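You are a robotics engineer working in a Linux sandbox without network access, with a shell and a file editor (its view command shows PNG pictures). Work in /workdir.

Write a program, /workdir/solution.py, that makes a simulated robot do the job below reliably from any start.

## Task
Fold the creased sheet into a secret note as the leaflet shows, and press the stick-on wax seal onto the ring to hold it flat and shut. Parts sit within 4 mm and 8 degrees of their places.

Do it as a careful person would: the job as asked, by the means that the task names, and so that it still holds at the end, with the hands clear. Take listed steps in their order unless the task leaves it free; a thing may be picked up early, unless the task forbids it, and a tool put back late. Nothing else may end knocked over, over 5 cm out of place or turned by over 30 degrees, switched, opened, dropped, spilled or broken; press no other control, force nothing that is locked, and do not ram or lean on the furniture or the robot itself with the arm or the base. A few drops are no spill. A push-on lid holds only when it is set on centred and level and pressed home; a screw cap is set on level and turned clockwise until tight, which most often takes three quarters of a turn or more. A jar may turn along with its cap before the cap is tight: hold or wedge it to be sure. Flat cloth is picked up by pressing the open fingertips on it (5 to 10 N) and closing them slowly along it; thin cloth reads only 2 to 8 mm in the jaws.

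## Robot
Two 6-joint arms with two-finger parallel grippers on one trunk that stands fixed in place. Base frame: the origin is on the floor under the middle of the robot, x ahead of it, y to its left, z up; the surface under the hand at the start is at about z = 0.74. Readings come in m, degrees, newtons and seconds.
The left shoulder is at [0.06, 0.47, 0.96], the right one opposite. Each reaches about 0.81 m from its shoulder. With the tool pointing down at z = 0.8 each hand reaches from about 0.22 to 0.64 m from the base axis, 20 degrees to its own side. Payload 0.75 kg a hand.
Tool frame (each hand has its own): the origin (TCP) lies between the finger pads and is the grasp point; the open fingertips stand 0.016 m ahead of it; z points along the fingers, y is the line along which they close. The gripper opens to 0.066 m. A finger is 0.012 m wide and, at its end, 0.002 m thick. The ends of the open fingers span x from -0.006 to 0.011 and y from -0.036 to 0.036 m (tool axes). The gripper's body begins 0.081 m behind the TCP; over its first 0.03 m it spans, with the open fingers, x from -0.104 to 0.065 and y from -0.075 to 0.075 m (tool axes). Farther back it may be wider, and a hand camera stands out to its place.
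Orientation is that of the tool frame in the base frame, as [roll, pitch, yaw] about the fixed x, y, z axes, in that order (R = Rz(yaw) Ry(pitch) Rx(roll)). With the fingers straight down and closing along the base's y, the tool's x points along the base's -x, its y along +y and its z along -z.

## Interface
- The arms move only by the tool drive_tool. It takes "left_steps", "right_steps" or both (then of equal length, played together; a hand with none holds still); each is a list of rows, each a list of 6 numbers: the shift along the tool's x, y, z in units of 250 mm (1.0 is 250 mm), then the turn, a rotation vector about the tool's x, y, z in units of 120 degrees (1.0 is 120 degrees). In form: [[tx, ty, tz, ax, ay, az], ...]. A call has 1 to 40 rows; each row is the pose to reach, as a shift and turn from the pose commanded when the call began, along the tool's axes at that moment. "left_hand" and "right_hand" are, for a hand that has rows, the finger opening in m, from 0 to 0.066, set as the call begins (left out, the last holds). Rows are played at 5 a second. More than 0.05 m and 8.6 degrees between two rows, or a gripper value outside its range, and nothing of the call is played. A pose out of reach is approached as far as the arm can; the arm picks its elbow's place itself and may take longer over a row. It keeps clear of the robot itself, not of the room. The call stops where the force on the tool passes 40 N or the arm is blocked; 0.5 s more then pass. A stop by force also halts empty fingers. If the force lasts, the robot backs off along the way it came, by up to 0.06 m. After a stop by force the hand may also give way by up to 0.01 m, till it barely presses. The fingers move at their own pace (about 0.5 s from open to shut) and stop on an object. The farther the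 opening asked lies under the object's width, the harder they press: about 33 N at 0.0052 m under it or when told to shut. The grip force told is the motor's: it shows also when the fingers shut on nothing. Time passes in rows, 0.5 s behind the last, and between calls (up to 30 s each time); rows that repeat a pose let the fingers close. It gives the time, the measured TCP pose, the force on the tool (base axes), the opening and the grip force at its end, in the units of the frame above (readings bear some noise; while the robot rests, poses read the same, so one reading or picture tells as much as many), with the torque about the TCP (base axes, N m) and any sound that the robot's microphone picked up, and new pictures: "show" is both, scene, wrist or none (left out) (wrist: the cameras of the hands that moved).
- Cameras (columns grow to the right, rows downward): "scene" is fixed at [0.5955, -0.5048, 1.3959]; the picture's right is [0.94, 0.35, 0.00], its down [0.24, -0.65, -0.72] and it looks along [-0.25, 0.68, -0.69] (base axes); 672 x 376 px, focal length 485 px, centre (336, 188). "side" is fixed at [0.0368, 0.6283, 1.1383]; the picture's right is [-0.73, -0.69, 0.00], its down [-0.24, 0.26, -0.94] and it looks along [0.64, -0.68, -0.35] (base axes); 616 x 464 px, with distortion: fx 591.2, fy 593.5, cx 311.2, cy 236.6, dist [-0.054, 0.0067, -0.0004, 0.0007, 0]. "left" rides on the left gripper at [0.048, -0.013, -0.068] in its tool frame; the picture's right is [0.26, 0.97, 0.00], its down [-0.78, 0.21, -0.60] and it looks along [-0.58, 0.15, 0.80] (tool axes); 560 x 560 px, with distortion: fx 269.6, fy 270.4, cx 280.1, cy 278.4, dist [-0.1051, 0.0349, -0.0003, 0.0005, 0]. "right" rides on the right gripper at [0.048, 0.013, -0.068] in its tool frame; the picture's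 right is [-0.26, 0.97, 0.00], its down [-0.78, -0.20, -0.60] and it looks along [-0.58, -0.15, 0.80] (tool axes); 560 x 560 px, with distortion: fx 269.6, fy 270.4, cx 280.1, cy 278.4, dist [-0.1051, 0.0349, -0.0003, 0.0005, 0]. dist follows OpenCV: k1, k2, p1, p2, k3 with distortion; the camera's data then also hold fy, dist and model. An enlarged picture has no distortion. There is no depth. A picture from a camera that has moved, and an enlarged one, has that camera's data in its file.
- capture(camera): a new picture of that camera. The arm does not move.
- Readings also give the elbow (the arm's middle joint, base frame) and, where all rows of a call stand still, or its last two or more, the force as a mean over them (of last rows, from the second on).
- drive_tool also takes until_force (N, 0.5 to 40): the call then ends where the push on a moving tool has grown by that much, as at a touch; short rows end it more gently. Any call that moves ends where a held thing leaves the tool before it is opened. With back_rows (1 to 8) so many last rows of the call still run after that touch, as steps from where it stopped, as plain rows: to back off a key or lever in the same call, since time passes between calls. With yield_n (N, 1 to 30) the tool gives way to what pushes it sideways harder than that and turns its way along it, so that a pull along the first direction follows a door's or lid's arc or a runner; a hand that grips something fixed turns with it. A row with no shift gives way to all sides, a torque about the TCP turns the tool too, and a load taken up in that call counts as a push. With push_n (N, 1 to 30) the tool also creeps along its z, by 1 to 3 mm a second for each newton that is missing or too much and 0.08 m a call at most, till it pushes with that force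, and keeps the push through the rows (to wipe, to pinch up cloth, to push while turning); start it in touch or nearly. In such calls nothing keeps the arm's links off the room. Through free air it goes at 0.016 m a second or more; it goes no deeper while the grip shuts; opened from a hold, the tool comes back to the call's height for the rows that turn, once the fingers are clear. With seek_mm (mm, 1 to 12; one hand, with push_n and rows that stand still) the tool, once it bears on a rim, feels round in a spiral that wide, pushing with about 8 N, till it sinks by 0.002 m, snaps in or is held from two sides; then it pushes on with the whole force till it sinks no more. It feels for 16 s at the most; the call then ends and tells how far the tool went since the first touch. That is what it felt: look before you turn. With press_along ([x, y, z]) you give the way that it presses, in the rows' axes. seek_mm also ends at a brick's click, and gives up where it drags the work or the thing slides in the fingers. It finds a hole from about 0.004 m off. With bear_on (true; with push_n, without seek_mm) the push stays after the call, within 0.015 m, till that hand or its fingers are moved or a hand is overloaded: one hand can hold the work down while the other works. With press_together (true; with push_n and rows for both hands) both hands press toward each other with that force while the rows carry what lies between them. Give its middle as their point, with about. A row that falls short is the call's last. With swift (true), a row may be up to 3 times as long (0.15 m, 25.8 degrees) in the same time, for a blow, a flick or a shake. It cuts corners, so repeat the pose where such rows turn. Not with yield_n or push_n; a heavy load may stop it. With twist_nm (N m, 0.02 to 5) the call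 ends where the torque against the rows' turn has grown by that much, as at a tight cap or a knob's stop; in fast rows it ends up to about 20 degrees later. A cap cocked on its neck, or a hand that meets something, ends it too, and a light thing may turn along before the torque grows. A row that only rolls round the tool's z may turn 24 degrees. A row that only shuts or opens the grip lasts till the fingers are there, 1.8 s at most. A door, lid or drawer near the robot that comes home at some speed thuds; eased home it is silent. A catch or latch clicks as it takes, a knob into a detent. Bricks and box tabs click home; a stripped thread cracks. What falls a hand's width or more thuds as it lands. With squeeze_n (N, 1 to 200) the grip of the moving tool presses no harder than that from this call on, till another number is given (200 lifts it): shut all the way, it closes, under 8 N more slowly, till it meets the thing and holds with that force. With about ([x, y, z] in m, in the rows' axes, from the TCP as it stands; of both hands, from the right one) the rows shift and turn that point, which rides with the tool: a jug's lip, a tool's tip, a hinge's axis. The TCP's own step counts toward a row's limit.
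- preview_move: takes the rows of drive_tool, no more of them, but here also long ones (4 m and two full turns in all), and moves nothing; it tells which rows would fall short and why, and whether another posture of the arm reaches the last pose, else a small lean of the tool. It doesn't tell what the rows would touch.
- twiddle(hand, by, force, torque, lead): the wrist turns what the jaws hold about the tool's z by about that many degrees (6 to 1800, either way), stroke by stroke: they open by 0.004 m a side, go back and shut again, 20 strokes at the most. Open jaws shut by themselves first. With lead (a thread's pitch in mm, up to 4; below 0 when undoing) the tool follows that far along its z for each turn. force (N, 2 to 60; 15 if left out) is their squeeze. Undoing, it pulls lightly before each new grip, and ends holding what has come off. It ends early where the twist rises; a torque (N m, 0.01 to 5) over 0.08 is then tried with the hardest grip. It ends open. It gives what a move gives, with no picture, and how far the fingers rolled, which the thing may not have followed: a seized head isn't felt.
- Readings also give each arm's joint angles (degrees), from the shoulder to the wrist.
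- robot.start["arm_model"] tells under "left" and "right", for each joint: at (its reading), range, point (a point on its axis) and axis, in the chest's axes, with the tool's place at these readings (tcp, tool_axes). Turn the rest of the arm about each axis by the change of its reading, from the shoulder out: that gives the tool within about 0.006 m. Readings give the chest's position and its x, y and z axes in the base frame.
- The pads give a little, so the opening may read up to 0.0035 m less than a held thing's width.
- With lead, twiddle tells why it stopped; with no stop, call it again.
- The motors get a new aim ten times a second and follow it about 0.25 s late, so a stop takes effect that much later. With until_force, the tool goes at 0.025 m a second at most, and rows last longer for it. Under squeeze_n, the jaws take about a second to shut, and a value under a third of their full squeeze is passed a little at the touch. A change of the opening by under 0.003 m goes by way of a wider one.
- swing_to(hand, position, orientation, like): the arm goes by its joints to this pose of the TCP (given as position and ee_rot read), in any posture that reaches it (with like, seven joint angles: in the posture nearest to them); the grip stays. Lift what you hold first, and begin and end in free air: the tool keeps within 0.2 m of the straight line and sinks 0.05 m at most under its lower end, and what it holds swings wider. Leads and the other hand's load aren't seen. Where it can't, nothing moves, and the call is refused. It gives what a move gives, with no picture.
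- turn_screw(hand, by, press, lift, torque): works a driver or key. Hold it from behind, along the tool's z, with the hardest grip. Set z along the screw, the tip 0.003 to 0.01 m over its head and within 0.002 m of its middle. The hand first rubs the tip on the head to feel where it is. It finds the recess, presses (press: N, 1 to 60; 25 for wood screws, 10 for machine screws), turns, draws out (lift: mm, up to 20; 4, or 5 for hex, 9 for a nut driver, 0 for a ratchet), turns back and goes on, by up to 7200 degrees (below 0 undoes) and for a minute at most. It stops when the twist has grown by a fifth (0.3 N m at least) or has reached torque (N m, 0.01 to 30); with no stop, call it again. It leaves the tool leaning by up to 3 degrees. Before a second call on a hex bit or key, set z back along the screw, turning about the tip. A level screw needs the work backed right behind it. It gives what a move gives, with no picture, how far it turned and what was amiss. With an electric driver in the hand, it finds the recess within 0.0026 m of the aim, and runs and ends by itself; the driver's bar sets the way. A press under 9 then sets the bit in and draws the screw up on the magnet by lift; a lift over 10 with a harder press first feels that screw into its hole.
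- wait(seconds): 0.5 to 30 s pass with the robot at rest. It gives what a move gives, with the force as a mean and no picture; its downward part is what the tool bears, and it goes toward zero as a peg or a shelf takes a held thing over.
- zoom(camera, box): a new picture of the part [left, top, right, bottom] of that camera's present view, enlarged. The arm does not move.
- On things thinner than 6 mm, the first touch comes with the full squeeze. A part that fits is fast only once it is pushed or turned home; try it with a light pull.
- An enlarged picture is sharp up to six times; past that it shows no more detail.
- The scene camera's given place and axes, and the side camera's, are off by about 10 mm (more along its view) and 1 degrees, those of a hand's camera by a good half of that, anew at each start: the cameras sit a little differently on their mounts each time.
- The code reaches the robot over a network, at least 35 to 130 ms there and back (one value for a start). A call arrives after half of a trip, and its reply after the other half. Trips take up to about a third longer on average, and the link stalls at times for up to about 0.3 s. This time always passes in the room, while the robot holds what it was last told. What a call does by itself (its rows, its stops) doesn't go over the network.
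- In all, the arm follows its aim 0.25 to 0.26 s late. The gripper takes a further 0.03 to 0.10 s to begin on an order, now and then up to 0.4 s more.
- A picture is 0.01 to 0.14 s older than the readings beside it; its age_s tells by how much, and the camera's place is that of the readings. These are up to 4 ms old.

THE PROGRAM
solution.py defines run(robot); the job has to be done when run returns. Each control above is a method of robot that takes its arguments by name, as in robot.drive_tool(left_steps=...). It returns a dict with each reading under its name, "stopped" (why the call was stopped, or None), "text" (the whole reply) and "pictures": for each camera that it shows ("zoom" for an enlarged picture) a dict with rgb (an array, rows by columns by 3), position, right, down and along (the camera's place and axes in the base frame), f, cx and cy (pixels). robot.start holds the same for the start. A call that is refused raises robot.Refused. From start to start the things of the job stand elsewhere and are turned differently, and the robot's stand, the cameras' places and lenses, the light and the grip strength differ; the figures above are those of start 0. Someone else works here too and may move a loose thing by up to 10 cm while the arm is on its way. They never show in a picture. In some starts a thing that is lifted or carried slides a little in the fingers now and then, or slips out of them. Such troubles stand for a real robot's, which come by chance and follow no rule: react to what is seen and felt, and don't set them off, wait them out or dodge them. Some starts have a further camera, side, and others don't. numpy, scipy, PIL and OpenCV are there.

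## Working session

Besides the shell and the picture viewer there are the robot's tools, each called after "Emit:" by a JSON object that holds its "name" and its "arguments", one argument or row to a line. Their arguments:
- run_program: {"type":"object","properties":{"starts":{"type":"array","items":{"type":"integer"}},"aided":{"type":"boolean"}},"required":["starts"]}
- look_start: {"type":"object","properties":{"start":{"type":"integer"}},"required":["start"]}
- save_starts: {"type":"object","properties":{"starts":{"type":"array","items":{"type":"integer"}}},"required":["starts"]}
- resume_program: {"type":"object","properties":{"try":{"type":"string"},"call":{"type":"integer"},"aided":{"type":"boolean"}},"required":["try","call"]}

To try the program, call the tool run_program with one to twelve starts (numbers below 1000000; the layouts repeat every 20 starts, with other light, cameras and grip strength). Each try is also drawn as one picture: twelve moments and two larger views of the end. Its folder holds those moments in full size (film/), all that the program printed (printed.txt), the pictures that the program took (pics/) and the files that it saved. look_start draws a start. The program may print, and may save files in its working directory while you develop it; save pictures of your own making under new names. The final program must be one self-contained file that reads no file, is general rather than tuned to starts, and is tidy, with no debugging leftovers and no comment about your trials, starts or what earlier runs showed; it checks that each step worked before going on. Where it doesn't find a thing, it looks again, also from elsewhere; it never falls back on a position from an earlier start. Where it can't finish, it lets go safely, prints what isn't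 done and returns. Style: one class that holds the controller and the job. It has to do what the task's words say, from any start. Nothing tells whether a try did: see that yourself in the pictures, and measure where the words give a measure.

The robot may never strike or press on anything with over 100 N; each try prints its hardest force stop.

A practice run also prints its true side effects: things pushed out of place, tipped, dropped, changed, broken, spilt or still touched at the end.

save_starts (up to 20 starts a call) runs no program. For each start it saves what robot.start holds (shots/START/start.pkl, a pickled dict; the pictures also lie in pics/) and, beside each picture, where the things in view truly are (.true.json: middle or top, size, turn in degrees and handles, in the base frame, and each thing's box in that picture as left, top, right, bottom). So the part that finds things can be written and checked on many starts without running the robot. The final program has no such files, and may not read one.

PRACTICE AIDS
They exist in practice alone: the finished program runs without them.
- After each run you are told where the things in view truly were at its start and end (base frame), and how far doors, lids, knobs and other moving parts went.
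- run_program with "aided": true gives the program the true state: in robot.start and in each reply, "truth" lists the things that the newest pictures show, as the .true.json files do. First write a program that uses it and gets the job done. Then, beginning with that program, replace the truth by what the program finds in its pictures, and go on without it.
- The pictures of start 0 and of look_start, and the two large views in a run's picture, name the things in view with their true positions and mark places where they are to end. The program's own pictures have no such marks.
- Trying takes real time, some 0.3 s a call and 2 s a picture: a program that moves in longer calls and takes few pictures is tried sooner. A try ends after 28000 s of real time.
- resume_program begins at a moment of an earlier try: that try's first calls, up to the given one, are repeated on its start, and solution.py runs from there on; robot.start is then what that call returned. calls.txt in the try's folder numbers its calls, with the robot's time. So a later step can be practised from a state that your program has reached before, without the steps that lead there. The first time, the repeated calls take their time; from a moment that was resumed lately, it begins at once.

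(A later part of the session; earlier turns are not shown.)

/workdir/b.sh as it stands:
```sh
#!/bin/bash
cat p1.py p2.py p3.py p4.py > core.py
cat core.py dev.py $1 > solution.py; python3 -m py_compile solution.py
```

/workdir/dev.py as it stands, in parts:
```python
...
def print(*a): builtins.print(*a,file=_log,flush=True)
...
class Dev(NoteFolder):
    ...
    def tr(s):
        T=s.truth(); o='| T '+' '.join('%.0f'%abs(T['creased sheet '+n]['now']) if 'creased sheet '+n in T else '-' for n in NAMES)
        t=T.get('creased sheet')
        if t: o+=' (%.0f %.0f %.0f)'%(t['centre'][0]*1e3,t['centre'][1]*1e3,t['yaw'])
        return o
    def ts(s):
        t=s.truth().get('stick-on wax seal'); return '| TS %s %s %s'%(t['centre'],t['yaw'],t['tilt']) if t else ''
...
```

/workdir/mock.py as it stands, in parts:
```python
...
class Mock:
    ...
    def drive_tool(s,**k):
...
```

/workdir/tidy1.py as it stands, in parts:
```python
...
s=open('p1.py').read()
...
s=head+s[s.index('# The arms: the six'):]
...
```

View /workdir/pics/m.png

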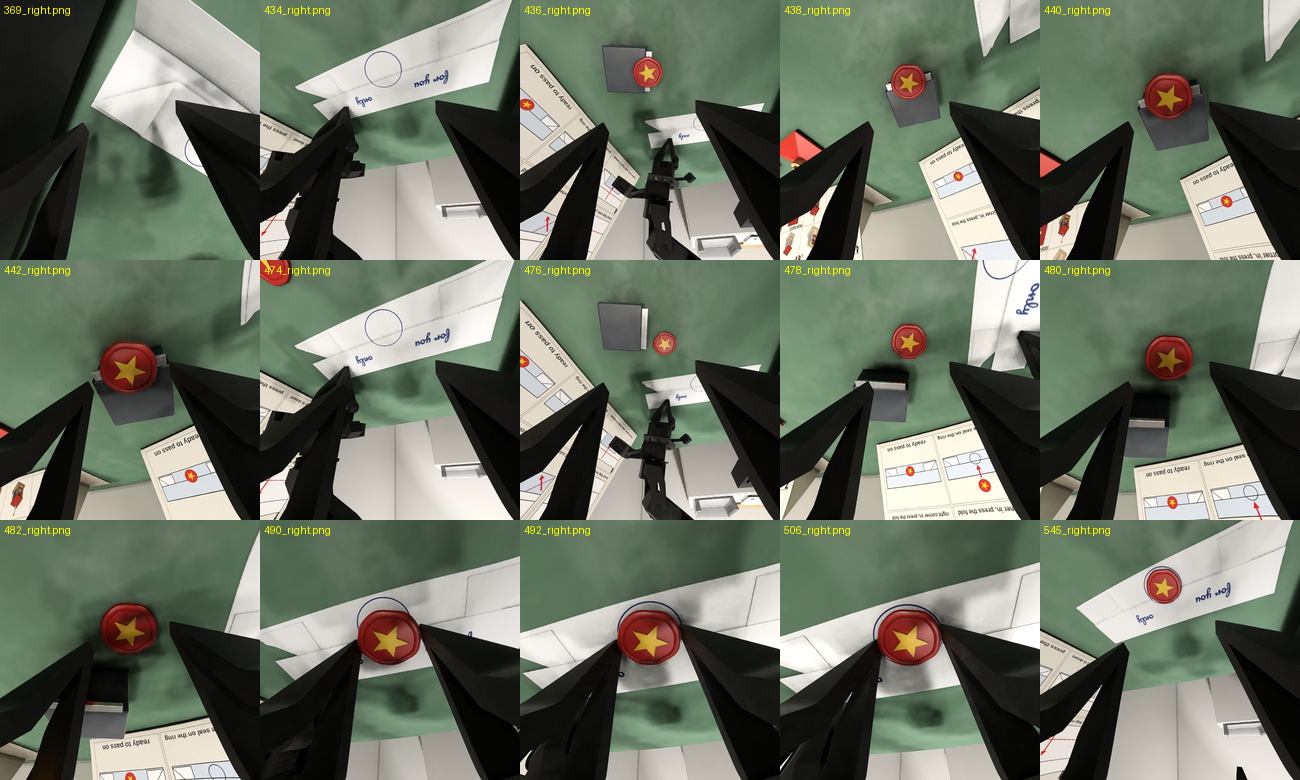

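```bash
cd /workdir; cat ex9.py; cat > ex10.py <<'P'

class Drop(Dev):
    dropped=False
    def carry_seal(s):
        if s.dropped: return Dev.carry_seal(s)
        s.dropped=True; real=s.play
        def play(hand,aims):
            s.play=real; k=max(1,int(len(aims)*s.share)); n=max(1,len(aims)//12)
            real(hand,aims[:k]); s.opening[hand]=0.05
            try: real(hand,aims[k-1:k+n])
            finally: s.opening[hand]=0; print('DROP share %.2f'%s.share,s.ts())
            s.robot.wait(seconds=1)
            s.reading=s.robot.drive_tool(right_steps=[[0,0,-0.08,0,0,0]]*2,right_hand=0.05); s.reading=s.robot.drive_tool(right_steps=[[0]*6]*2,right_hand=0)
            raise RuntimeError('dropped')
        s.play=play; Dev.carry_seal(s)
def run(robot):
    f=Drop(robot); f.share=np.random.default_rng(int(abs(robot.start['left_position'][0])*1e5)).uniform(0.08,0.97)
    try: f.run(); print('END t%.0f'%f.reading['t'],f.tr(),f.ts())
    except Exception: print(traceback.format_exc()[-900:]); raise
P
./b.sh ex10.py
```

```text
def run(robot):
    try:
        f=which(robot,'045'); f.mover='left'
        real=f.set_seal
        def drop():
            f.set_seal=real
            f.glide('right',[shifted(f.true_pose('right'),(-0.07,-0.02,0.06))]); f.grip('right',WIDE); f.robot.wait(seconds=1); f.reading=f.robot.capture(camera='right') and f.robot.drive_tool(right_steps=[[0]*6],show='both')
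            print('dropped',f.ts()); raise RuntimeError('test drop')
        f.set_seal=drop
        f.persist(f.seal_note); f.leave(); print('END',f.tr(),f.ts())
    except Exception: print(traceback.format_exc()[-900:])
```

Emit:
{"name": "run_program", "arguments": {
  "starts": [202,203,208,212,215,216,218,219],
  "aided": true
}}

```text
start 202: the program ran to its end; ended at 925 s after 472 calls; force stops 0; side effects: none; picture: runs/055_start202/film.png
truly, at the start (base frame, m): creased sheet middle [0.408, 0.105, 0.74], turned -143.0 degrees; stick-on wax seal middle [0.411, -0.096, 0.787], turned -121.0 degrees; seal holder middle [0.438, -0.113, 0.762], turned -121.0 degrees; creased sheet front flap middle [0.363, 0.166, 0.75], turned to 17.8 degrees (shut 180.0, open 0.0); creased sheet left corner middle [0.447, 0.25, 0.751], turned to -16.0 degrees (shut -180.0, open 0.0); grooved post middle [0.38, -0.315, 0.785], turned 180.0 degrees; grooved post middle [0.315, -0.315, 0.785], turned 0.0 degrees; creased sheet right corner middle [0.258, 0.11, 0.751], turned to -16.0 degrees (shut -180.0, open 0.0); creased sheet hem middle [0.451, 0.048, 0.749], turned to 19.9 degrees (shut 180.0, open 0.0); grooved post middle [0.38, -0.38, 0.785], turned -90.0 degrees; grooved post middle [0.315, -0.38, 0.785], turned -90.0 degrees; post box roof middle [0.51, -0.345, 0.765], turned -90.0 degrees; leaflet middle [0.755, 0.173, 0.873], turned -92.0 degrees; post box base middle [0.435, -0.52, 0.75], turned -90.0 degrees
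truly, at the end (base frame, m): creased sheet middle [0.355, 0.041, 0.74], turned 3.0 degrees; stick-on wax seal middle [0.355, 0.023, 0.744], turned 3.0 degrees; grooved post middle [0.315, -0.315, 0.785], turned 0.0 degrees; grooved post middle [0.38, -0.315, 0.785], turned 180.0 degrees; grooved post middle [0.315, -0.38, 0.785], turned -90.0 degrees; grooved post middle [0.38, -0.38, 0.785], turned -90.0 degrees; post box roof middle [0.51, -0.345, 0.765], turned -90.0 degrees; seal holder middle [0.438, -0.112, 0.762], turned -121.0 degrees; post box base middle [0.435, -0.52, 0.75], turned -90.0 degrees; creased sheet hem middle [0.354, 0.06, 0.742], turned to 180.0 degrees (shut 180.0, open 0.0); creased sheet front flap middle [0.356, 0.026, 0.741], turned to 180.0 degrees (shut 180.0, open 0.0); creased sheet left corner middle [0.26, 0.015, 0.741], turned to -179.8 degrees (shut -180.0, open 0.0); creased sheet right corner middle [0.451, 0.026, 0.741], turned to -179.8 degrees (shut -180.0, open 0.0); slotted wall middle [0.328, -0.705, 0.783], turned -90.0 degrees; plywood wall middle [0.366, -0.705, 0.783], turned -90.0 degrees; plywood wall middle [0.404, -0.705, 0.783], turned -90.0 degrees
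truly, parts that move: creased sheet front flap turns from 180 (shut) to 0 (open) degrees: 17.8 at the start, 17.8 to 180.1 on the way, 180 at the end; creased sheet left corner turns from -180 (shut) to 0 (open) degrees: -16 at the start, -180.1 to -16 on the way, -179.8 at the end; creased sheet right corner turns from -180 (shut) to 0 (open) degrees: -16 at the start, -180.1 to -15.9 on the way, -179.8 at the end; creased sheet hem turns from 180 (shut) to 0 (open) degrees: 19.9 at the start, 19.1 to 180.1 on the way, 180 at the end

start 203: the program ran to its end; ended at 947 s after 482 calls; force stops 0; side effects: none; picture: runs/055_start203/film.png
truly, at the start (base frame, m): creased sheet middle [0.438, 0.161, 0.74], turned -94.0 degrees; stick-on wax seal middle [0.276, -0.177, 0.787], turned -64.0 degrees; seal holder middle [0.304, -0.163, 0.762], turned -64.0 degrees; creased sheet right corner middle [0.338, 0.049, 0.751], turned to -16.0 degrees (shut -180.0, open 0.0); leaflet middle [0.687, -0.059, 0.873], turned -88.0 degrees; grooved post middle [0.33, -0.365, 0.785], turned 180.0 degrees; creased sheet front flap middle [0.362, 0.166, 0.75], turned to 17.8 degrees (shut 180.0, open 0.0); creased sheet left corner middle [0.352, 0.284, 0.751], turned to -16.0 degrees (shut -180.0, open 0.0); grooved post middle [0.265, -0.365, 0.785], turned 0.0 degrees; creased sheet hem middle [0.509, 0.156, 0.749], turned to 19.9 degrees (shut 180.0, open 0.0); post box roof middle [0.46, -0.395, 0.765], turned -90.0 degrees; grooved post middle [0.33, -0.43, 0.785], turned -90.0 degrees; grooved post middle [0.265, -0.43, 0.785], turned -90.0 degrees
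truly, at the end (base frame, m): creased sheet middle [0.345, 0.035, 0.74], turned 2.0 degrees; stick-on wax seal middle [0.344, 0.018, 0.744], turned 2.0 degrees; grooved post middle [0.33, -0.365, 0.785], turned 180.0 degrees; grooved post middle [0.265, -0.365, 0.785], turned 0.0 degrees; grooved post middle [0.33, -0.43, 0.785], turned -90.0 degrees; grooved post middle [0.265, -0.43, 0.785], turned -90.0 degrees; seal holder middle [0.304, -0.163, 0.762], turned -64.0 degrees; post box roof middle [0.46, -0.395, 0.765], turned -90.0 degrees; creased sheet hem middle [0.344, 0.054, 0.742], turned to 180.1 degrees (shut 180.0, open 0.0); post box base middle [0.385, -0.57, 0.75], turned -90.0 degrees; creased sheet front flap middle [0.345, 0.021, 0.741], turned to 179.9 degrees (shut 180.0, open 0.0); creased sheet left corner middle [0.25, 0.012, 0.741], turned to -180.0 degrees (shut -180.0, open 0.0); creased sheet right corner middle [0.441, 0.018, 0.741], turned to -180.0 degrees (shut -180.0, open 0.0)
truly, parts that move: creased sheet right corner turns from -180 (shut) to 0 (open) degrees: -16 at the start, -180.1 to -16 on the way, -180 at the end; creased sheet front flap turns from 180 (shut) to 0 (open) degrees: 17.8 at the start, 17.8 to 180.1 on the way, 179.9 at the end; creased sheet left corner turns from -180 (shut) to 0 (open) degrees: -16 at the start, -180.1 to -16 on the way, -180 at the end; creased sheet hem turns from 180 (shut) to 0 (open) degrees: 19.9 at the start, 19.4 to 180.1 on the way, 180.1 at the end

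start 208: the program ran to its end; ended at 972 s after 507 calls; force stops 0; side effects: none; picture: runs/055_start208/film.png
truly, at the start (base frame, m): creased sheet middle [0.427, 0.132, 0.74], turned -112.0 degrees; stick-on wax seal middle [0.417, -0.134, 0.787], turned -61.0 degrees; creased sheet left corner middle [0.384, 0.276, 0.751], turned to -16.0 degrees (shut -180.0, open 0.0); seal holder middle [0.444, -0.119, 0.762], turned -61.0 degrees; creased sheet front flap middle [0.357, 0.16, 0.75], turned to 17.9 degrees (shut 180.0, open 0.0); grooved post middle [0.315, -0.315, 0.785], turned 0.0 degrees; grooved post middle [0.38, -0.315, 0.785], turned 180.0 degrees; creased sheet right corner middle [0.297, 0.058, 0.751], turned to -16.0 degrees (shut -180.0, open 0.0); creased sheet hem middle [0.494, 0.106, 0.749], turned to 20.0 degrees (shut 180.0, open 0.0); leaflet middle [0.674, 0.102, 0.873], turned -83.0 degrees; grooved post middle [0.315, -0.38, 0.785], turned -90.0 degrees; grooved post middle [0.38, -0.38, 0.785], turned -90.0 degrees; post box roof middle [0.51, -0.345, 0.765], turned -90.0 degrees
truly, at the end (base frame, m): creased sheet middle [0.349, 0.034, 0.74], turned -2.0 degrees; stick-on wax seal middle [0.348, 0.016, 0.744], turned 71.0 degrees; grooved post middle [0.315, -0.315, 0.785], turned 0.0 degrees; grooved post middle [0.38, -0.315, 0.785], turned 180.0 degrees; grooved post middle [0.315, -0.38, 0.785], turned -90.0 degrees; grooved post middle [0.38, -0.38, 0.785], turned -90.0 degrees; post box roof middle [0.51, -0.345, 0.765], turned -90.0 degrees; seal holder middle [0.445, -0.119, 0.762], turned -61.0 degrees; post box base middle [0.435, -0.52, 0.75], turned -90.0 degrees; creased sheet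 hem middle [0.349, 0.053, 0.742], turned to 180.1 degrees (shut 180.0, open 0.0); creased sheet front flap middle [0.348, 0.02, 0.741], turned to 179.9 degrees (shut 180.0, open 0.0); creased sheet left corner middle [0.253, 0.017, 0.741], turned to -180.0 degrees (shut -180.0, open 0.0); creased sheet right corner middle [0.444, 0.012, 0.741], turned to -180.0 degrees (shut -180.0, open 0.0); leaflet middle [0.674, 0.102, 0.873], turned -83.0 degrees; slotted wall middle [0.328, -0.705, 0.783], turned -90.0 degrees; plywood wall middle [0.366, -0.705, 0.783], turned -90.0 degrees
truly, parts that move: creased sheet left corner turns from -180 (shut) to 0 (open) degrees: -16 at the start, -180.1 to -15.9 on the way, -180 at the end; creased sheet front flap turns from 180 (shut) to 0 (open) degrees: 17.9 at the start, 17.9 to 180.1 on the way, 179.9 at the end; creased sheet right corner turns from -180 (shut) to 0 (open) degrees: -16 at the start, -180.1 to -15.9 on the way, -180 at the end; creased sheet hem turns from 180 (shut) to 0 (open) degrees: 20 at the start, 19.5 to 180.1 on the way, 180.1 at the end

start 212: the program ran to its end; ended at 954 s after 500 calls; force stops 0; side effects: none; picture: runs/055_start212/film.png
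truly, at the start (base frame, m): creased sheet middle [0.467, 0.042, 0.74], turned -92.0 degrees; stick-on wax seal middle [0.343, -0.218, 0.787], turned -90.0 degrees; creased sheet front flap middle [0.391, 0.045, 0.75], turned to 17.9 degrees (shut 180.0, open 0.0); creased sheet left corner middle [0.379, 0.163, 0.751], turned to -16.0 degrees (shut -180.0, open 0.0); seal holder middle [0.375, -0.217, 0.762], turned -90.0 degrees; creased sheet right corner middle [0.37, -0.072, 0.751], turned to -16.0 degrees (shut -180.0, open 0.0); grooved post middle [0.38, -0.415, 0.785], turned -180.0 degrees; creased sheet hem middle [0.539, 0.039, 0.749], turned to 20.0 degrees (shut 180.0, open 0.0); grooved post middle [0.315, -0.415, 0.785], turned 0.0 degrees; grooved post middle [0.38, -0.48, 0.785], turned -90.0 degrees; grooved post middle [0.315, -0.48, 0.785], turned -90.0 degrees; post box roof middle [0.51, -0.445, 0.765], turned -90.0 degrees; leaflet middle [0.706, 0.005, 0.873], turned -89.0 degrees
truly, at the end (base frame, m): creased sheet middle [0.358, 0.044, 0.74], turned 2.0 degrees; stick-on wax seal middle [0.359, 0.027, 0.744], turned 1.0 degrees; grooved post middle [0.315, -0.415, 0.785], turned 0.0 degrees; grooved post middle [0.38, -0.415, 0.785], turned -180.0 degrees; seal holder middle [0.374, -0.218, 0.762], turned -89.0 degrees; grooved post middle [0.315, -0.48, 0.785], turned -90.0 degrees; grooved post middle [0.38, -0.48, 0.785], turned -90.0 degrees; post box roof middle [0.51, -0.445, 0.765], turned -90.0 degrees; creased sheet hem middle [0.358, 0.063, 0.742], turned to 180.0 degrees (shut 180.0, open 0.0); creased sheet front flap middle [0.359, 0.029, 0.741], turned to 179.9 degrees (shut 180.0, open 0.0); creased sheet left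 corner middle [0.263, 0.021, 0.741], turned to -180.0 degrees (shut -180.0, open 0.0); creased sheet right corner middle [0.455, 0.027, 0.741], turned to -180.0 degrees (shut -180.0, open 0.0); post box base middle [0.435, -0.62, 0.75], turned -90.0 degrees
truly, parts that move: creased sheet front flap turns from 180 (shut) to 0 (open) degrees: 17.9 at the start, 17.9 to 180.1 on the way, 179.9 at the end; creased sheet left corner turns from -180 (shut) to 0 (open) degrees: -16 at the start, -180.1 to -16 on the way, -180 at the end; creased sheet right corner turns from -180 (shut) to 0 (open) degrees: -16 at the start, -180.1 to -15.9 on the way, -180 at the end; creased sheet hem turns from 180 (shut) to 0 (open) degrees: 20 at the start, 19.5 to 180.1 on the way, 180 at the end

start 215: the program ran to its end; ended at 1033 s after 518 calls; force stops 1, the hardest at 40 N; side effects: none; picture: runs/055_start215/film.png
truly, at the start (base frame, m): creased sheet middle [0.408, 0.175, 0.74], turned 105.0 degrees; stick-on wax seal middle [0.382, -0.158, 0.787], turned -88.0 degrees; creased sheet front flap middle [0.481, 0.194, 0.75], turned to 17.8 degrees (shut 180.0, open 0.0); creased sheet right corner middle [0.467, 0.312, 0.751], turned to -16.0 degrees (shut -180.0, open 0.0); seal holder middle [0.414, -0.157, 0.762], turned -88.0 degrees; creased sheet hem middle [0.338, 0.156, 0.749], turned to 19.9 degrees (shut 180.0, open 0.0); creased sheet left corner middle [0.527, 0.085, 0.751], turned to -16.0 degrees (shut -180.0, open 0.0); grooved post middle [0.33, -0.365, 0.785], turned 180.0 degrees; grooved post middle [0.265, -0.365, 0.785], turned 0.0 degrees; leaflet middle [0.662, -0.042, 0.873], turned -86.0 degrees; grooved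 post middle [0.33, -0.43, 0.785], turned -90.0 degrees; grooved post middle [0.265, -0.43, 0.785], turned -90.0 degrees; post box roof middle [0.46, -0.395, 0.765], turned -90.0 degrees
truly, at the end (base frame, m): creased sheet middle [0.333, 0.037, 0.74], turned -1.0 degrees; stick-on wax seal middle [0.333, 0.021, 0.744], turned 0.0 degrees; grooved post middle [0.33, -0.365, 0.785], turned 180.0 degrees; grooved post middle [0.265, -0.365, 0.785], turned 0.0 degrees; grooved post middle [0.33, -0.43, 0.785], turned -90.0 degrees; grooved post middle [0.265, -0.43, 0.785], turned -90.0 degrees; post box roof middle [0.46, -0.395, 0.765], turned -90.0 degrees; seal holder middle [0.414, -0.157, 0.762], turned -88.0 degrees; creased sheet hem middle [0.334, 0.056, 0.742], turned to 180.0 degrees (shut 180.0, open 0.0); post box base middle [0.385, -0.57, 0.75], turned -90.0 degrees; creased sheet front flap middle [0.333, 0.022, 0.741], turned to 180.1 degrees (shut 180.0, open 0.0); creased sheet left corner middle [0.237, 0.018, 0.741], turned to -179.8 degrees (shut -180.0, open 0.0); creased sheet right corner middle [0.429, 0.016, 0.741], turned to -179.8 degrees (shut -180.0, open 0.0)
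truly, parts that move: creased sheet front flap turns from 180 (shut) to 0 (open) degrees: 17.8 at the start, 16.8 to 180.1 on the way, 180.1 at the end; creased sheet right corner turns from -180 (shut) to 0 (open) degrees: -16 at the start, -180.1 to -16 on the way, -179.8 at the end; creased sheet hem turns from 180 (shut) to 0 (open) degrees: 19.9 at the start, 18.9 to 180.1 on the way, 180 at the end; creased sheet left corner turns from -180 (shut) to 0 (open) degrees: -16 at the start, -180.1 to -16 on the way, -179.8 at the end

start 216: the program ran to its end; ended at 1362 s after 690 calls; force stops 3, the hardest at 40 N; side effects: none; picture: runs/055_start216/film.png
truly, at the start (base frame, m): creased sheet middle [0.364, 0.035, 0.74], turned -91.0 degrees; stick-on wax seal middle [0.319, -0.23, 0.787], turned -114.0 degrees; creased sheet front flap middle [0.289, 0.037, 0.75], turned to 17.8 degrees (shut 180.0, open 0.0); creased sheet hem middle [0.436, 0.034, 0.749], turned to 19.9 degrees (shut 180.0, open 0.0); creased sheet left corner middle [0.274, 0.155, 0.751], turned to -16.0 degrees (shut -180.0, open 0.0); creased sheet right corner middle [0.269, -0.08, 0.751], turned to -16.0 degrees (shut -180.0, open 0.0); seal holder middle [0.348, -0.243, 0.762], turned -114.0 degrees; leaflet middle [0.614, -0.008, 0.873], turned -79.0 degrees; grooved post middle [0.33, -0.465, 0.785], turned -180.0 degrees; grooved post middle [0.265, -0.465, 0.785], turned 0.0 degrees; grooved post middle [0.33, -0.53, 0.785], turned -90.0 degrees; grooved post middle [0.265, -0.53, 0.785], turned -90.0 degrees; post box roof middle [0.46, -0.495, 0.765], turned -90.0 degrees
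truly, at the end (base frame, m): creased sheet middle [0.366, -0.062, 0.74], turned -8.0 degrees; stick-on wax seal middle [0.363, -0.079, 0.744], turned -7.0 degrees; seal holder middle [0.348, -0.243, 0.762], turned -114.0 degrees; grooved post middle [0.33, -0.465, 0.785], turned -180.0 degrees; grooved post middle [0.265, -0.465, 0.785], turned 0.0 degrees; grooved post middle [0.33, -0.53, 0.785], turned -90.0 degrees; grooved post middle [0.265, -0.53, 0.785], turned -90.0 degrees; post box roof middle [0.46, -0.495, 0.765], turned -90.0 degrees; creased sheet front flap middle [0.364, -0.077, 0.741], turned to 180.0 degrees (shut 180.0, open 0.0); creased sheet left corner middle [0.268, -0.069, 0.741], turned to -179.9 degrees (shut -180.0, open 0.0); creased sheet right corner middle [0.458, -0.094, 0.741], turned to -179.9 degrees (shut -180.0, open 0.0); creased sheet hem middle [0.368, -0.043, 0.742], turned to 180.0 degrees (shut 180.0, open 0.0); post box base middle [0.385, -0.67, 0.75], turned -90.0 degrees; leaflet middle [0.614, -0.008, 0.873], turned -79.0 degrees
truly, parts that move: creased sheet front flap turns from 180 (shut) to 0 (open) degrees: 17.8 at the start, 16.7 to 180.1 on the way, 180 at the end; creased sheet hem turns from 180 (shut) to 0 (open) degrees: 19.9 at the start, 16.8 to 180.1 on the way, 180 at the end; creased sheet left corner turns from -180 (shut) to 0 (open) degrees: -16 at the start, -180.1 to -16 on the way, -179.9 at the end; creased sheet right corner turns from -180 (shut) to 0 (open) degrees: -16 at the start, -180.1 to -16 on the way, -179.9 at the end

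start 218: the program ran to its end; ended at 1191 s after 628 calls; force stops 0; side effects: none; picture: runs/055_start218/film.png
truly, at the start (base frame, m): creased sheet middle [0.367, 0.074, 0.74], turned -95.0 degrees; stick-on wax seal middle [0.477, -0.107, 0.787], turned -66.0 degrees; creased sheet right corner middle [0.265, -0.035, 0.751], turned to -16.0 degrees (shut -180.0, open 0.0); creased sheet left corner middle [0.285, 0.199, 0.751], turned to -16.0 degrees (shut -180.0, open 0.0); creased sheet front flap middle [0.292, 0.081, 0.75], turned to 17.9 degrees (shut 180.0, open 0.0); seal holder middle [0.506, -0.094, 0.762], turned -66.0 degrees; grooved post middle [0.33, -0.365, 0.785], turned 180.0 degrees; grooved post middle [0.265, -0.365, 0.785], turned 0.0 degrees; creased sheet hem middle [0.439, 0.068, 0.749], turned to 20.0 degrees (shut 180.0, open 0.0); grooved post middle [0.33, -0.43, 0.785], turned -90.0 degrees; grooved post middle [0.265, -0.43, 0.785], turned -90.0 degrees; post box roof middle [0.46, -0.395, 0.765], turned -90.0 degrees; leaflet middle [0.695, -0.014, 0.873], turned -91.0 degrees
truly, at the end (base frame, m): creased sheet middle [0.349, 0.019, 0.74], turned 4.0 degrees; stick-on wax seal middle [0.35, 0.0, 0.744], turned 5.0 degrees; grooved post middle [0.33, -0.365, 0.785], turned 180.0 degrees; grooved post middle [0.265, -0.365, 0.785], turned 0.0 degrees; grooved post middle [0.33, -0.43, 0.785], turned -90.0 degrees; grooved post middle [0.265, -0.43, 0.785], turned -90.0 degrees; post box roof middle [0.46, -0.395, 0.765], turned -90.0 degrees; post box base middle [0.385, -0.57, 0.75], turned -90.0 degrees; creased sheet hem middle [0.348, 0.038, 0.742], turned to 180.0 degrees (shut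 180.0, open 0.0); seal holder middle [0.506, -0.093, 0.762], turned -66.0 degrees; creased sheet front flap middle [0.35, 0.004, 0.741], turned to 180.0 degrees (shut 180.0, open 0.0); creased sheet left corner middle [0.255, -0.008, 0.741], turned to -179.9 degrees (shut -180.0, open 0.0); creased sheet right corner middle [0.446, 0.006, 0.741], turned to -179.9 degrees (shut -180.0, open 0.0)
truly, parts that move: creased sheet right corner turns from -180 (shut) to 0 (open) degrees: -16 at the start, -180.1 to -16 on the way, -179.9 at the end; creased sheet left corner turns from -180 (shut) to 0 (open) degrees: -16 at the start, -180.1 to -16 on the way, -179.9 at the end; creased sheet front flap turns from 180 (shut) to 0 (open) degrees: 17.9 at the start, 17.5 to 180.1 on the way, 180 at the end; creased sheet hem turns from 180 (shut) to 0 (open) degrees: 20 at the start, 19.3 to 180.1 on the way, 180 at the end

start 219: the program ran to its end; ended at 971 s after 493 calls; force stops 0; side effects: none; picture: runs/055_start219/film.png
truly, at the start (base frame, m): creased sheet middle [0.412, 0.103, 0.74], turned 9.0 degrees; stick-on wax seal middle [0.42, -0.077, 0.787], turned -127.0 degrees; creased sheet hem middle [0.4, 0.173, 0.749], turned to 19.9 degrees (shut 180.0, open 0.0); seal holder middle [0.445, -0.096, 0.762], turned -127.0 degrees; creased sheet left corner middle [0.311, -0.008, 0.751], turned to -16.0 degrees (shut -180.0, open 0.0); grooved post middle [0.315, -0.315, 0.785], turned 0.0 degrees; grooved post middle [0.38, -0.315, 0.785], turned 180.0 degrees; creased sheet front flap middle [0.424, 0.028, 0.75], turned to 17.8 degrees (shut 180.0, open 0.0); grooved post middle [0.315, -0.38, 0.785], turned -90.0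 degrees; grooved post middle [0.38, -0.38, 0.785], turned -90.0 degrees; creased sheet right corner middle [0.542, 0.03, 0.751], turned to -16.0 degrees (shut -180.0, open 0.0); post box roof middle [0.51, -0.345, 0.765], turned -90.0 degrees
truly, at the end (base frame, m): creased sheet middle [0.361, 0.024, 0.74], turned 16.0 degrees; stick-on wax seal middle [0.365, 0.008, 0.744], turned 15.0 degrees; grooved post middle [0.315, -0.315, 0.785], turned 0.0 degrees; grooved post middle [0.38, -0.315, 0.785], turned 180.0 degrees; grooved post middle [0.315, -0.38, 0.785], turned -90.0 degrees; grooved post middle [0.38, -0.38, 0.785], turned -90.0 degrees; post box roof middle [0.51, -0.345, 0.765], turned -90.0 degrees; post box base middle [0.435, -0.52, 0.75], turned -90.0 degrees; seal holder middle [0.445, -0.096, 0.762], turned -127.0 degrees; creased sheet hem middle [0.356, 0.042, 0.742], turned to 180.0 degrees (shut 180.0, open 0.0); creased sheet left corner middle [0.274, -0.021, 0.741], turned to -179.8 degrees (shut -180.0, open 0.0); creased sheet front flap middle [0.365, 0.01, 0.741], turned to 180.0 degrees (shut 180.0, open 0.0); creased sheet right corner middle [0.459, 0.031, 0.741], turned to -179.8 degrees (shut -180.0, open 0.0); slotted wall middle [0.328, -0.705, 0.783], turned -90.0 degrees; plywood wall middle [0.366, -0.705, 0.783], turned -90.0 degrees; plywood wall middle [0.404, -0.705, 0.783], turned -90.0 degrees
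truly, parts that move: creased sheet hem turns from 180 (shut) to 0 (open) degrees: 19.9 at the start, 19.5 to 180.1 on the way, 180 at the end; creased sheet left corner turns from -180 (shut) to 0 (open) degrees: -16 at the start, -180.1 to -16 on the way, -179.8 at the end; creased sheet front flap turns from 180 (shut) to 0 (open) degrees: 17.8 at the start, 17 to 180.1 on the way, 180 at the end; creased sheet right corner turns from -180 (shut) to 0 (open) degrees: -16 at the start, -180.1 to -16 on the way, -179.8 at the end
```

```bash
cd /workdir; cp core.py solution.py; for s in 202 203 208 212 215 216 218 219; do echo "== $s"; grep '!!\|DROP\|find_seal\|pick_seal\|END\|bring 4' runs/055_start$s/log.txt | tail -n +2 | cut -c1-200; done
```

```text
== 202
t732 bring 4 margin 18.4 | T 180 180 180 180 (361 28 2)
t738 find_seal [ 408.5  -99.4 -121.3] z785 holder [ 435.8 -116. ] | TS [0.411, -0.096, 0.787] -121.0 0 
t754 pick_seal [ 408.5  -98.7 -121.2] w 0.0446 | TS [0.413, -0.097, 0.806] -121.0 1 
DROP share 0.93 | TS [0.363, 0.005, 0.743] -6.0 2
!! t765 glide RuntimeError('dropped') | T 180 180 180 180 (361 30 2) []
t817 bring 4 margin 15.1 | T 180 180 180 180 (352 40 2)
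t823 find_seal [353.6  12.6  -6.9] z741 holder [ 435.8 -115.2] | TS [0.355, 0.015, 0.743] -7.0 2 
t838 pick_seal [354.   14.3  -6.9] w 0.0444 | TS [0.357, 0.018, 0.762] -7.0 2 
END t924 | T 180 180 180 180 (355 41 3) | TS [0.355, 0.023, 0.744] 3.0 1
== 203
t752 bring 4 margin 20.0 | T 180 180 180 180 (348 20 1)
t759 find_seal [ 281.4 -177.4  -63.9] z785 holder [ 310.2 -163.4] | TS [0.276, -0.177, 0.787] -64.0 0 
t776 pick_seal [ 280.7 -176.8  -63.9] w 0.0444 | TS [0.278, -0.175, 0.806] -64.0 1 
DROP share 0.81 | TS [0.333, -0.034, 0.743] -12.0 1
!! t786 glide RuntimeError('dropped') | T 180 180 180 180 (348 21 1) []
t838 bring 4 margin 18.2 | T 180 180 180 180 (340 31 1)
t845 find_seal [331.8 -22.4 -12. ] z741 holder [ 309.4 -162.8] | TS [0.326, -0.023, 0.743] -12.0 1 
t858 pick_seal [332.6 -21.1 -12.4] w 0.0445 | TS [0.328, -0.022, 0.762] -13.0 1 
END t947 | T 180 180 180 180 (345 35 2) | TS [0.344, 0.018, 0.744] 2.0 2
== 208
t754 bring 4 margin 19.9 | T 180 180 180 180 (354 20 -3)
t760 find_seal [ 419.2 -134.5  -61.1] z785 holder [ 447.2 -119. ] | TS [0.417, -0.134, 0.787] -61.0 0 
t780 pick_seal [ 418.5 -133.9  -61. ] w 0.0445 | TS [0.418, -0.133, 0.805] -61.0 0 
DROP share 0.13 | TS [0.409, -0.115, 0.787] -53.0 0
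!! t787 glide RuntimeError('dropped') | T 180 180 180 180 (356 23 -3) []
t842 bring 4 margin 16.3 | T 180 180 180 180 (348 33 -3)
t849 find_seal [ 411.8 -115.9 -124.9] z785 holder [ 438.  -134.2] | TS [0.409, -0.115, 0.787] -53.0 0 
t865 pick_seal [ 411.3 -114.7 -124.9] w 0.0442 | TS [0.411, -0.115, 0.805] -54.0 0 
END t972 | T 180 180 180 180 (349 34 -2) | TS [0.348, 0.016, 0.744] 71.0 2
== 212
t759 bring 4 margin 17.6 | T 180 180 180 180 (366 29 0)
t766 find_seal [ 341.8 -223.4  -89.9] z785 holder [ 373.8 -223.3] | TS [0.343, -0.218, 0.787] -90.0 0 
t782 pick_seal [ 340.8 -222.7  -89.9] w 0.0444 | TS [0.343, -0.217, 0.804] -90.0 0 
DROP share 0.57 | TS [0.353, -0.092, 0.742] -41.0 0
!! t790 glide RuntimeError('dropped') | T 180 180 180 180 (368 32 0) []
t843 bring 4 margin 13.6 | T 180 180 180 180 (356 45 0)
t850 find_seal [354.4 -98.1 -41.1] z741 holder [ 372.8 -222.7] | TS [0.353, -0.092, 0.742] -41.0 0 
t865 pick_seal [353.2 -98.6 -41.1] w 0.0449 | TS [0.353, -0.092, 0.76] -41.0 3 
END t954 | T 180 180 180 180 (358 44 2) | TS [0.359, 0.027, 0.744] 1.0 2
== 215
!! t124 turn_sheet RuntimeError('the left hand was stopped: stopped in row 1 (left hand): the force on the tool passed its limit at 40 N (the readings are from after the stop); the commanded pose is n
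t850 bring 4 margin 20.0 | T 180 180 180 180 (337 20 -2)
t856 find_seal [ 387.6 -154.3  -87.7] z785 holder [ 419.6 -153. ] | TS [0.382, -0.158, 0.787] -88.0 0 
t871 pick_seal [ 387.3 -153.9  -87.3] w 0.0445 | TS [0.385, -0.157, 0.808] -88.0 1 
DROP share 0.53 | TS [0.358, -0.072, 0.742] -42.0 0
!! t879 glide RuntimeError('dropped') | T 180 180 180 180 (338 22 -2) ['stops so far: 1, the hardest at 40 N']
t928 bring 4 margin 17.8 | T 180 180 180 180 (331 34 -2)
t935 find_seal [362.5 -68.1 -41.5] z741 holder [ 419.2 -152.4] | TS [0.358, -0.072, 0.742] -42.0 0 
t948 pick_seal [362.3 -68.1 -41.5] w 0.0447 | TS [0.358, -0.07, 0.763] -41.0 0 
END t1033 | T 180 180 180 180 (333 37 -1) | TS [0.333, 0.021, 0.744] 0.0 2
== 216
!! t295 confirm RuntimeError('the sheet has been moved') | T 78 16 16 20 (340 29 2) []
!! t536 bear RuntimeError('the left hand was stopped: out of reach') | T 180 180 16 18 (368 -67 -2) ["left hand out of reach, approached as far as the arm can: row 6 (row 6: the arm would meet the rob
!! t897 settle RuntimeError('the left hand was stopped: stopped in row 2 (right hand): the force on the tool passed its limit at 40 N (the readings are from after the stop); the commanded pose is now 
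!! t951 fold RuntimeError('the left hand was stopped: stopped in row 3 (right hand): the force on the tool passed its limit at 40 N (the readings are from after the stop); the commanded pose is now th
!! t1003 settle RuntimeError('the left hand was stopped: stopped in row 2 (right hand): the force on the tool passed its limit at 40 N (the readings are from after the stop); the commanded pose is now
t1157 bring 4 margin 9.7 | T 180 180 180 180 (357 -44 -6)
t1163 find_seal [ 319.4 -232.6 -114. ] z785 holder [ 348.6 -245.6] | TS [0.319, -0.23, 0.787] -114.0 0 
t1180 pick_seal [ 319.5 -232.3 -114. ] w 0.0444 | TS [0.318, -0.229, 0.804] -114.0 0 
DROP share 0.75 | TS [0.345, -0.105, 0.742] -33.0 1
!! t1189 glide RuntimeError('dropped') | T 180 180 180 180 (357 -44 -6) ['stops so far: 3, the hardest at 40 N']
t1257 bring 4 margin 15.3 | T 180 180 180 180 (366 -64 -6)
t1263 find_seal [ 354.1 -127.3  -32.1] z741 holder [ 348.8 -245.3] | TS [0.354, -0.125, 0.742] -32.0 1 
t1277 pick_seal [ 354.3 -126.8  -32.5] w 0.0443 | TS [0.354, -0.125, 0.759] -32.0 1 
END t1362 | T 180 180 180 180 (366 -62 -8) | TS [0.363, -0.079, 0.744] -7.0 2
== 218
t820 bring 4 margin 18.1 | T 180 180 180 180 (344 35 0)
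t826 find_seal [ 475.  -102.7  -66.1] z785 holder [504.3 -89.7] | TS [0.477, -0.107, 0.787] -66.0 0 
t842 pick_seal [ 475.7 -101.8  -65.9] w 0.0446 | TS [0.476, -0.104, 0.804] -66.0 0 
DROP share 0.96 | TS [0.346, 0.012, 0.743] -3.0 2
!! t851 glide RuntimeError('dropped') | T 180 180 180 180 (346 38 1) []
t906 bring 4 margin 12.5 | T 180 180 180 180 (337 51 1)
t913 find_seal [336.8  30.7  -3.1] z741 holder [504.9 -88.7] | TS [0.339, 0.027, 0.743] -3.0 2 
t934 pick_seal [337.9  32.6  -2.9] w 0.0447 | TS [0.341, 0.032, 0.766] -3.0 3 
t1068 bring 4 margin 19.8 | T 180 180 180 180 (349 16 4)
t1075 find_seal [347.9  -2.7   2.9] z741 holder [504.9 -88.7] | TS [0.35, -0.005, 0.743] 3.0 2 
t1093 pick_seal [348.6  -2.1   3.2] w 0.0447 | TS [0.352, -0.003, 0.763] 3.0 4 
END t1191 | T 180 180 180 180 (349 19 4) | TS [0.35, 0.0, 0.744] 5.0 2
== 219
t761 bring 4 margin 14.9 | T 180 180 180 180 (370 22 13)
t767 find_seal [ 423.7  -72.9 -126.5] z785 holder [449.4 -92. ] | TS [0.42, -0.077, 0.787] -127.0 0 
t785 pick_seal [ 423.4  -71.7 -126.5] w 0.0444 | TS [0.42, -0.076, 0.805] -127.0 0 
DROP share 0.61 | TS [0.39, -0.025, 0.743] -46.0 1
!! t795 glide RuntimeError('dropped') | T 180 180 180 180 (374 26 13) []
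t862 bring 4 margin 19.4 | T 180 180 180 180 (356 19 15)
t868 find_seal [377.2 -27.8 -44.6] z741 holder [449.1 -90.7] | TS [0.374, -0.031, 0.742] -45.0 1 
t886 pick_seal [377.9 -26.2 -44.7] w 0.0445 | TS [0.376, -0.03, 0.76] -45.0 1 
END t971 | T 180 180 180 180 (361 24 16) | TS [0.365, 0.008, 0.744] 15.0 0
```

```bash
cd /workdir && ls && wc -l p1.py p2.py p3.py p4.py core.py && cat b.sh && grep -n "see_seal\|seal_home\|self.holder" p*.py
```

```text
__pycache__
b.sh
core.py
dev.py
ex1.py
ex10.py
ex2.py
ex3.py
ex4.py
ex5.py
ex6.py
ex7.py
ex8.py
ex9.py
exlib.py
last.sh
lg.sh
mk.sh
mock.py
mont.py
o0.pkl
o0.txt
o1.pkl
o1.txt
off.py
old
p1.py
p2.py
p3.py
p4.py
pics
plt.py
psim.py
r0.txt
r1.txt
rsim.py
runs
shots
sm.sh
solution.py
start0
sum.sh
t1.py
t10.py
t11.py
t12.py
t13.py
t14.py
t15.py
t16.py
t17.py
t18.py
t19.py
t2.py
t20.py
t21.py
t22.py
t23.py
t24.py
t25.py
t26.py
t27.py
t28.py
t29.py
t3.py
t30.py
t31.py
t32.py
t33.py
t34.py
t35.py
t36.py
t37.py
t38.py
t39.py
t4.py
t5.py
t6.py
t7.py
t8.py
t9.py
tidy1.py
tidy2.py
top.py
   338 p1.py
   371 p2.py
   386 p3.py
   380 p4.py
  1475 core.py
  2950 total
#!/bin/bash
cat p1.py p2.py p3.py p4.py > core.py
cat core.py dev.py $1 > solution.py; python3 -m py_compile solution.py
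p2.py:148:        self.seal, self.seal_home, self.holder, self.grasp, self.ring = None, None, None, None, RING
p3.py:339:    def see_seal(self, picture):
p3.py:355:            self.holder = star[0] + HOLDER_BEHIND * bearing(back)
p3.py:365:            if self.see_seal(self.look("right", spot, -50, distance=0.19)):
p4.py:14:        if self.holder is not None:
p4.py:15:            beside = np.hypot(x - self.holder[0], y - self.holder[1]) - HOLDER_RADIUS
p4.py:16:            distances.append(outside(beside, z - self.holder[2]))
p4.py:238:            if not self.see_seal(self.shoot("right")):
p4.py:244:        self.seal_home = self.seal
p4.py:302:                return self.see_seal(picture) and self.seal_miss() < SEAL_TOLERANCE
p4.py:356:            self.travel("right", lifted(self.seal_home @ self.grasp, 0.03), 0)
p4.py:357:            self.bear("right", self.seal_home @ self.grasp, 2)
```

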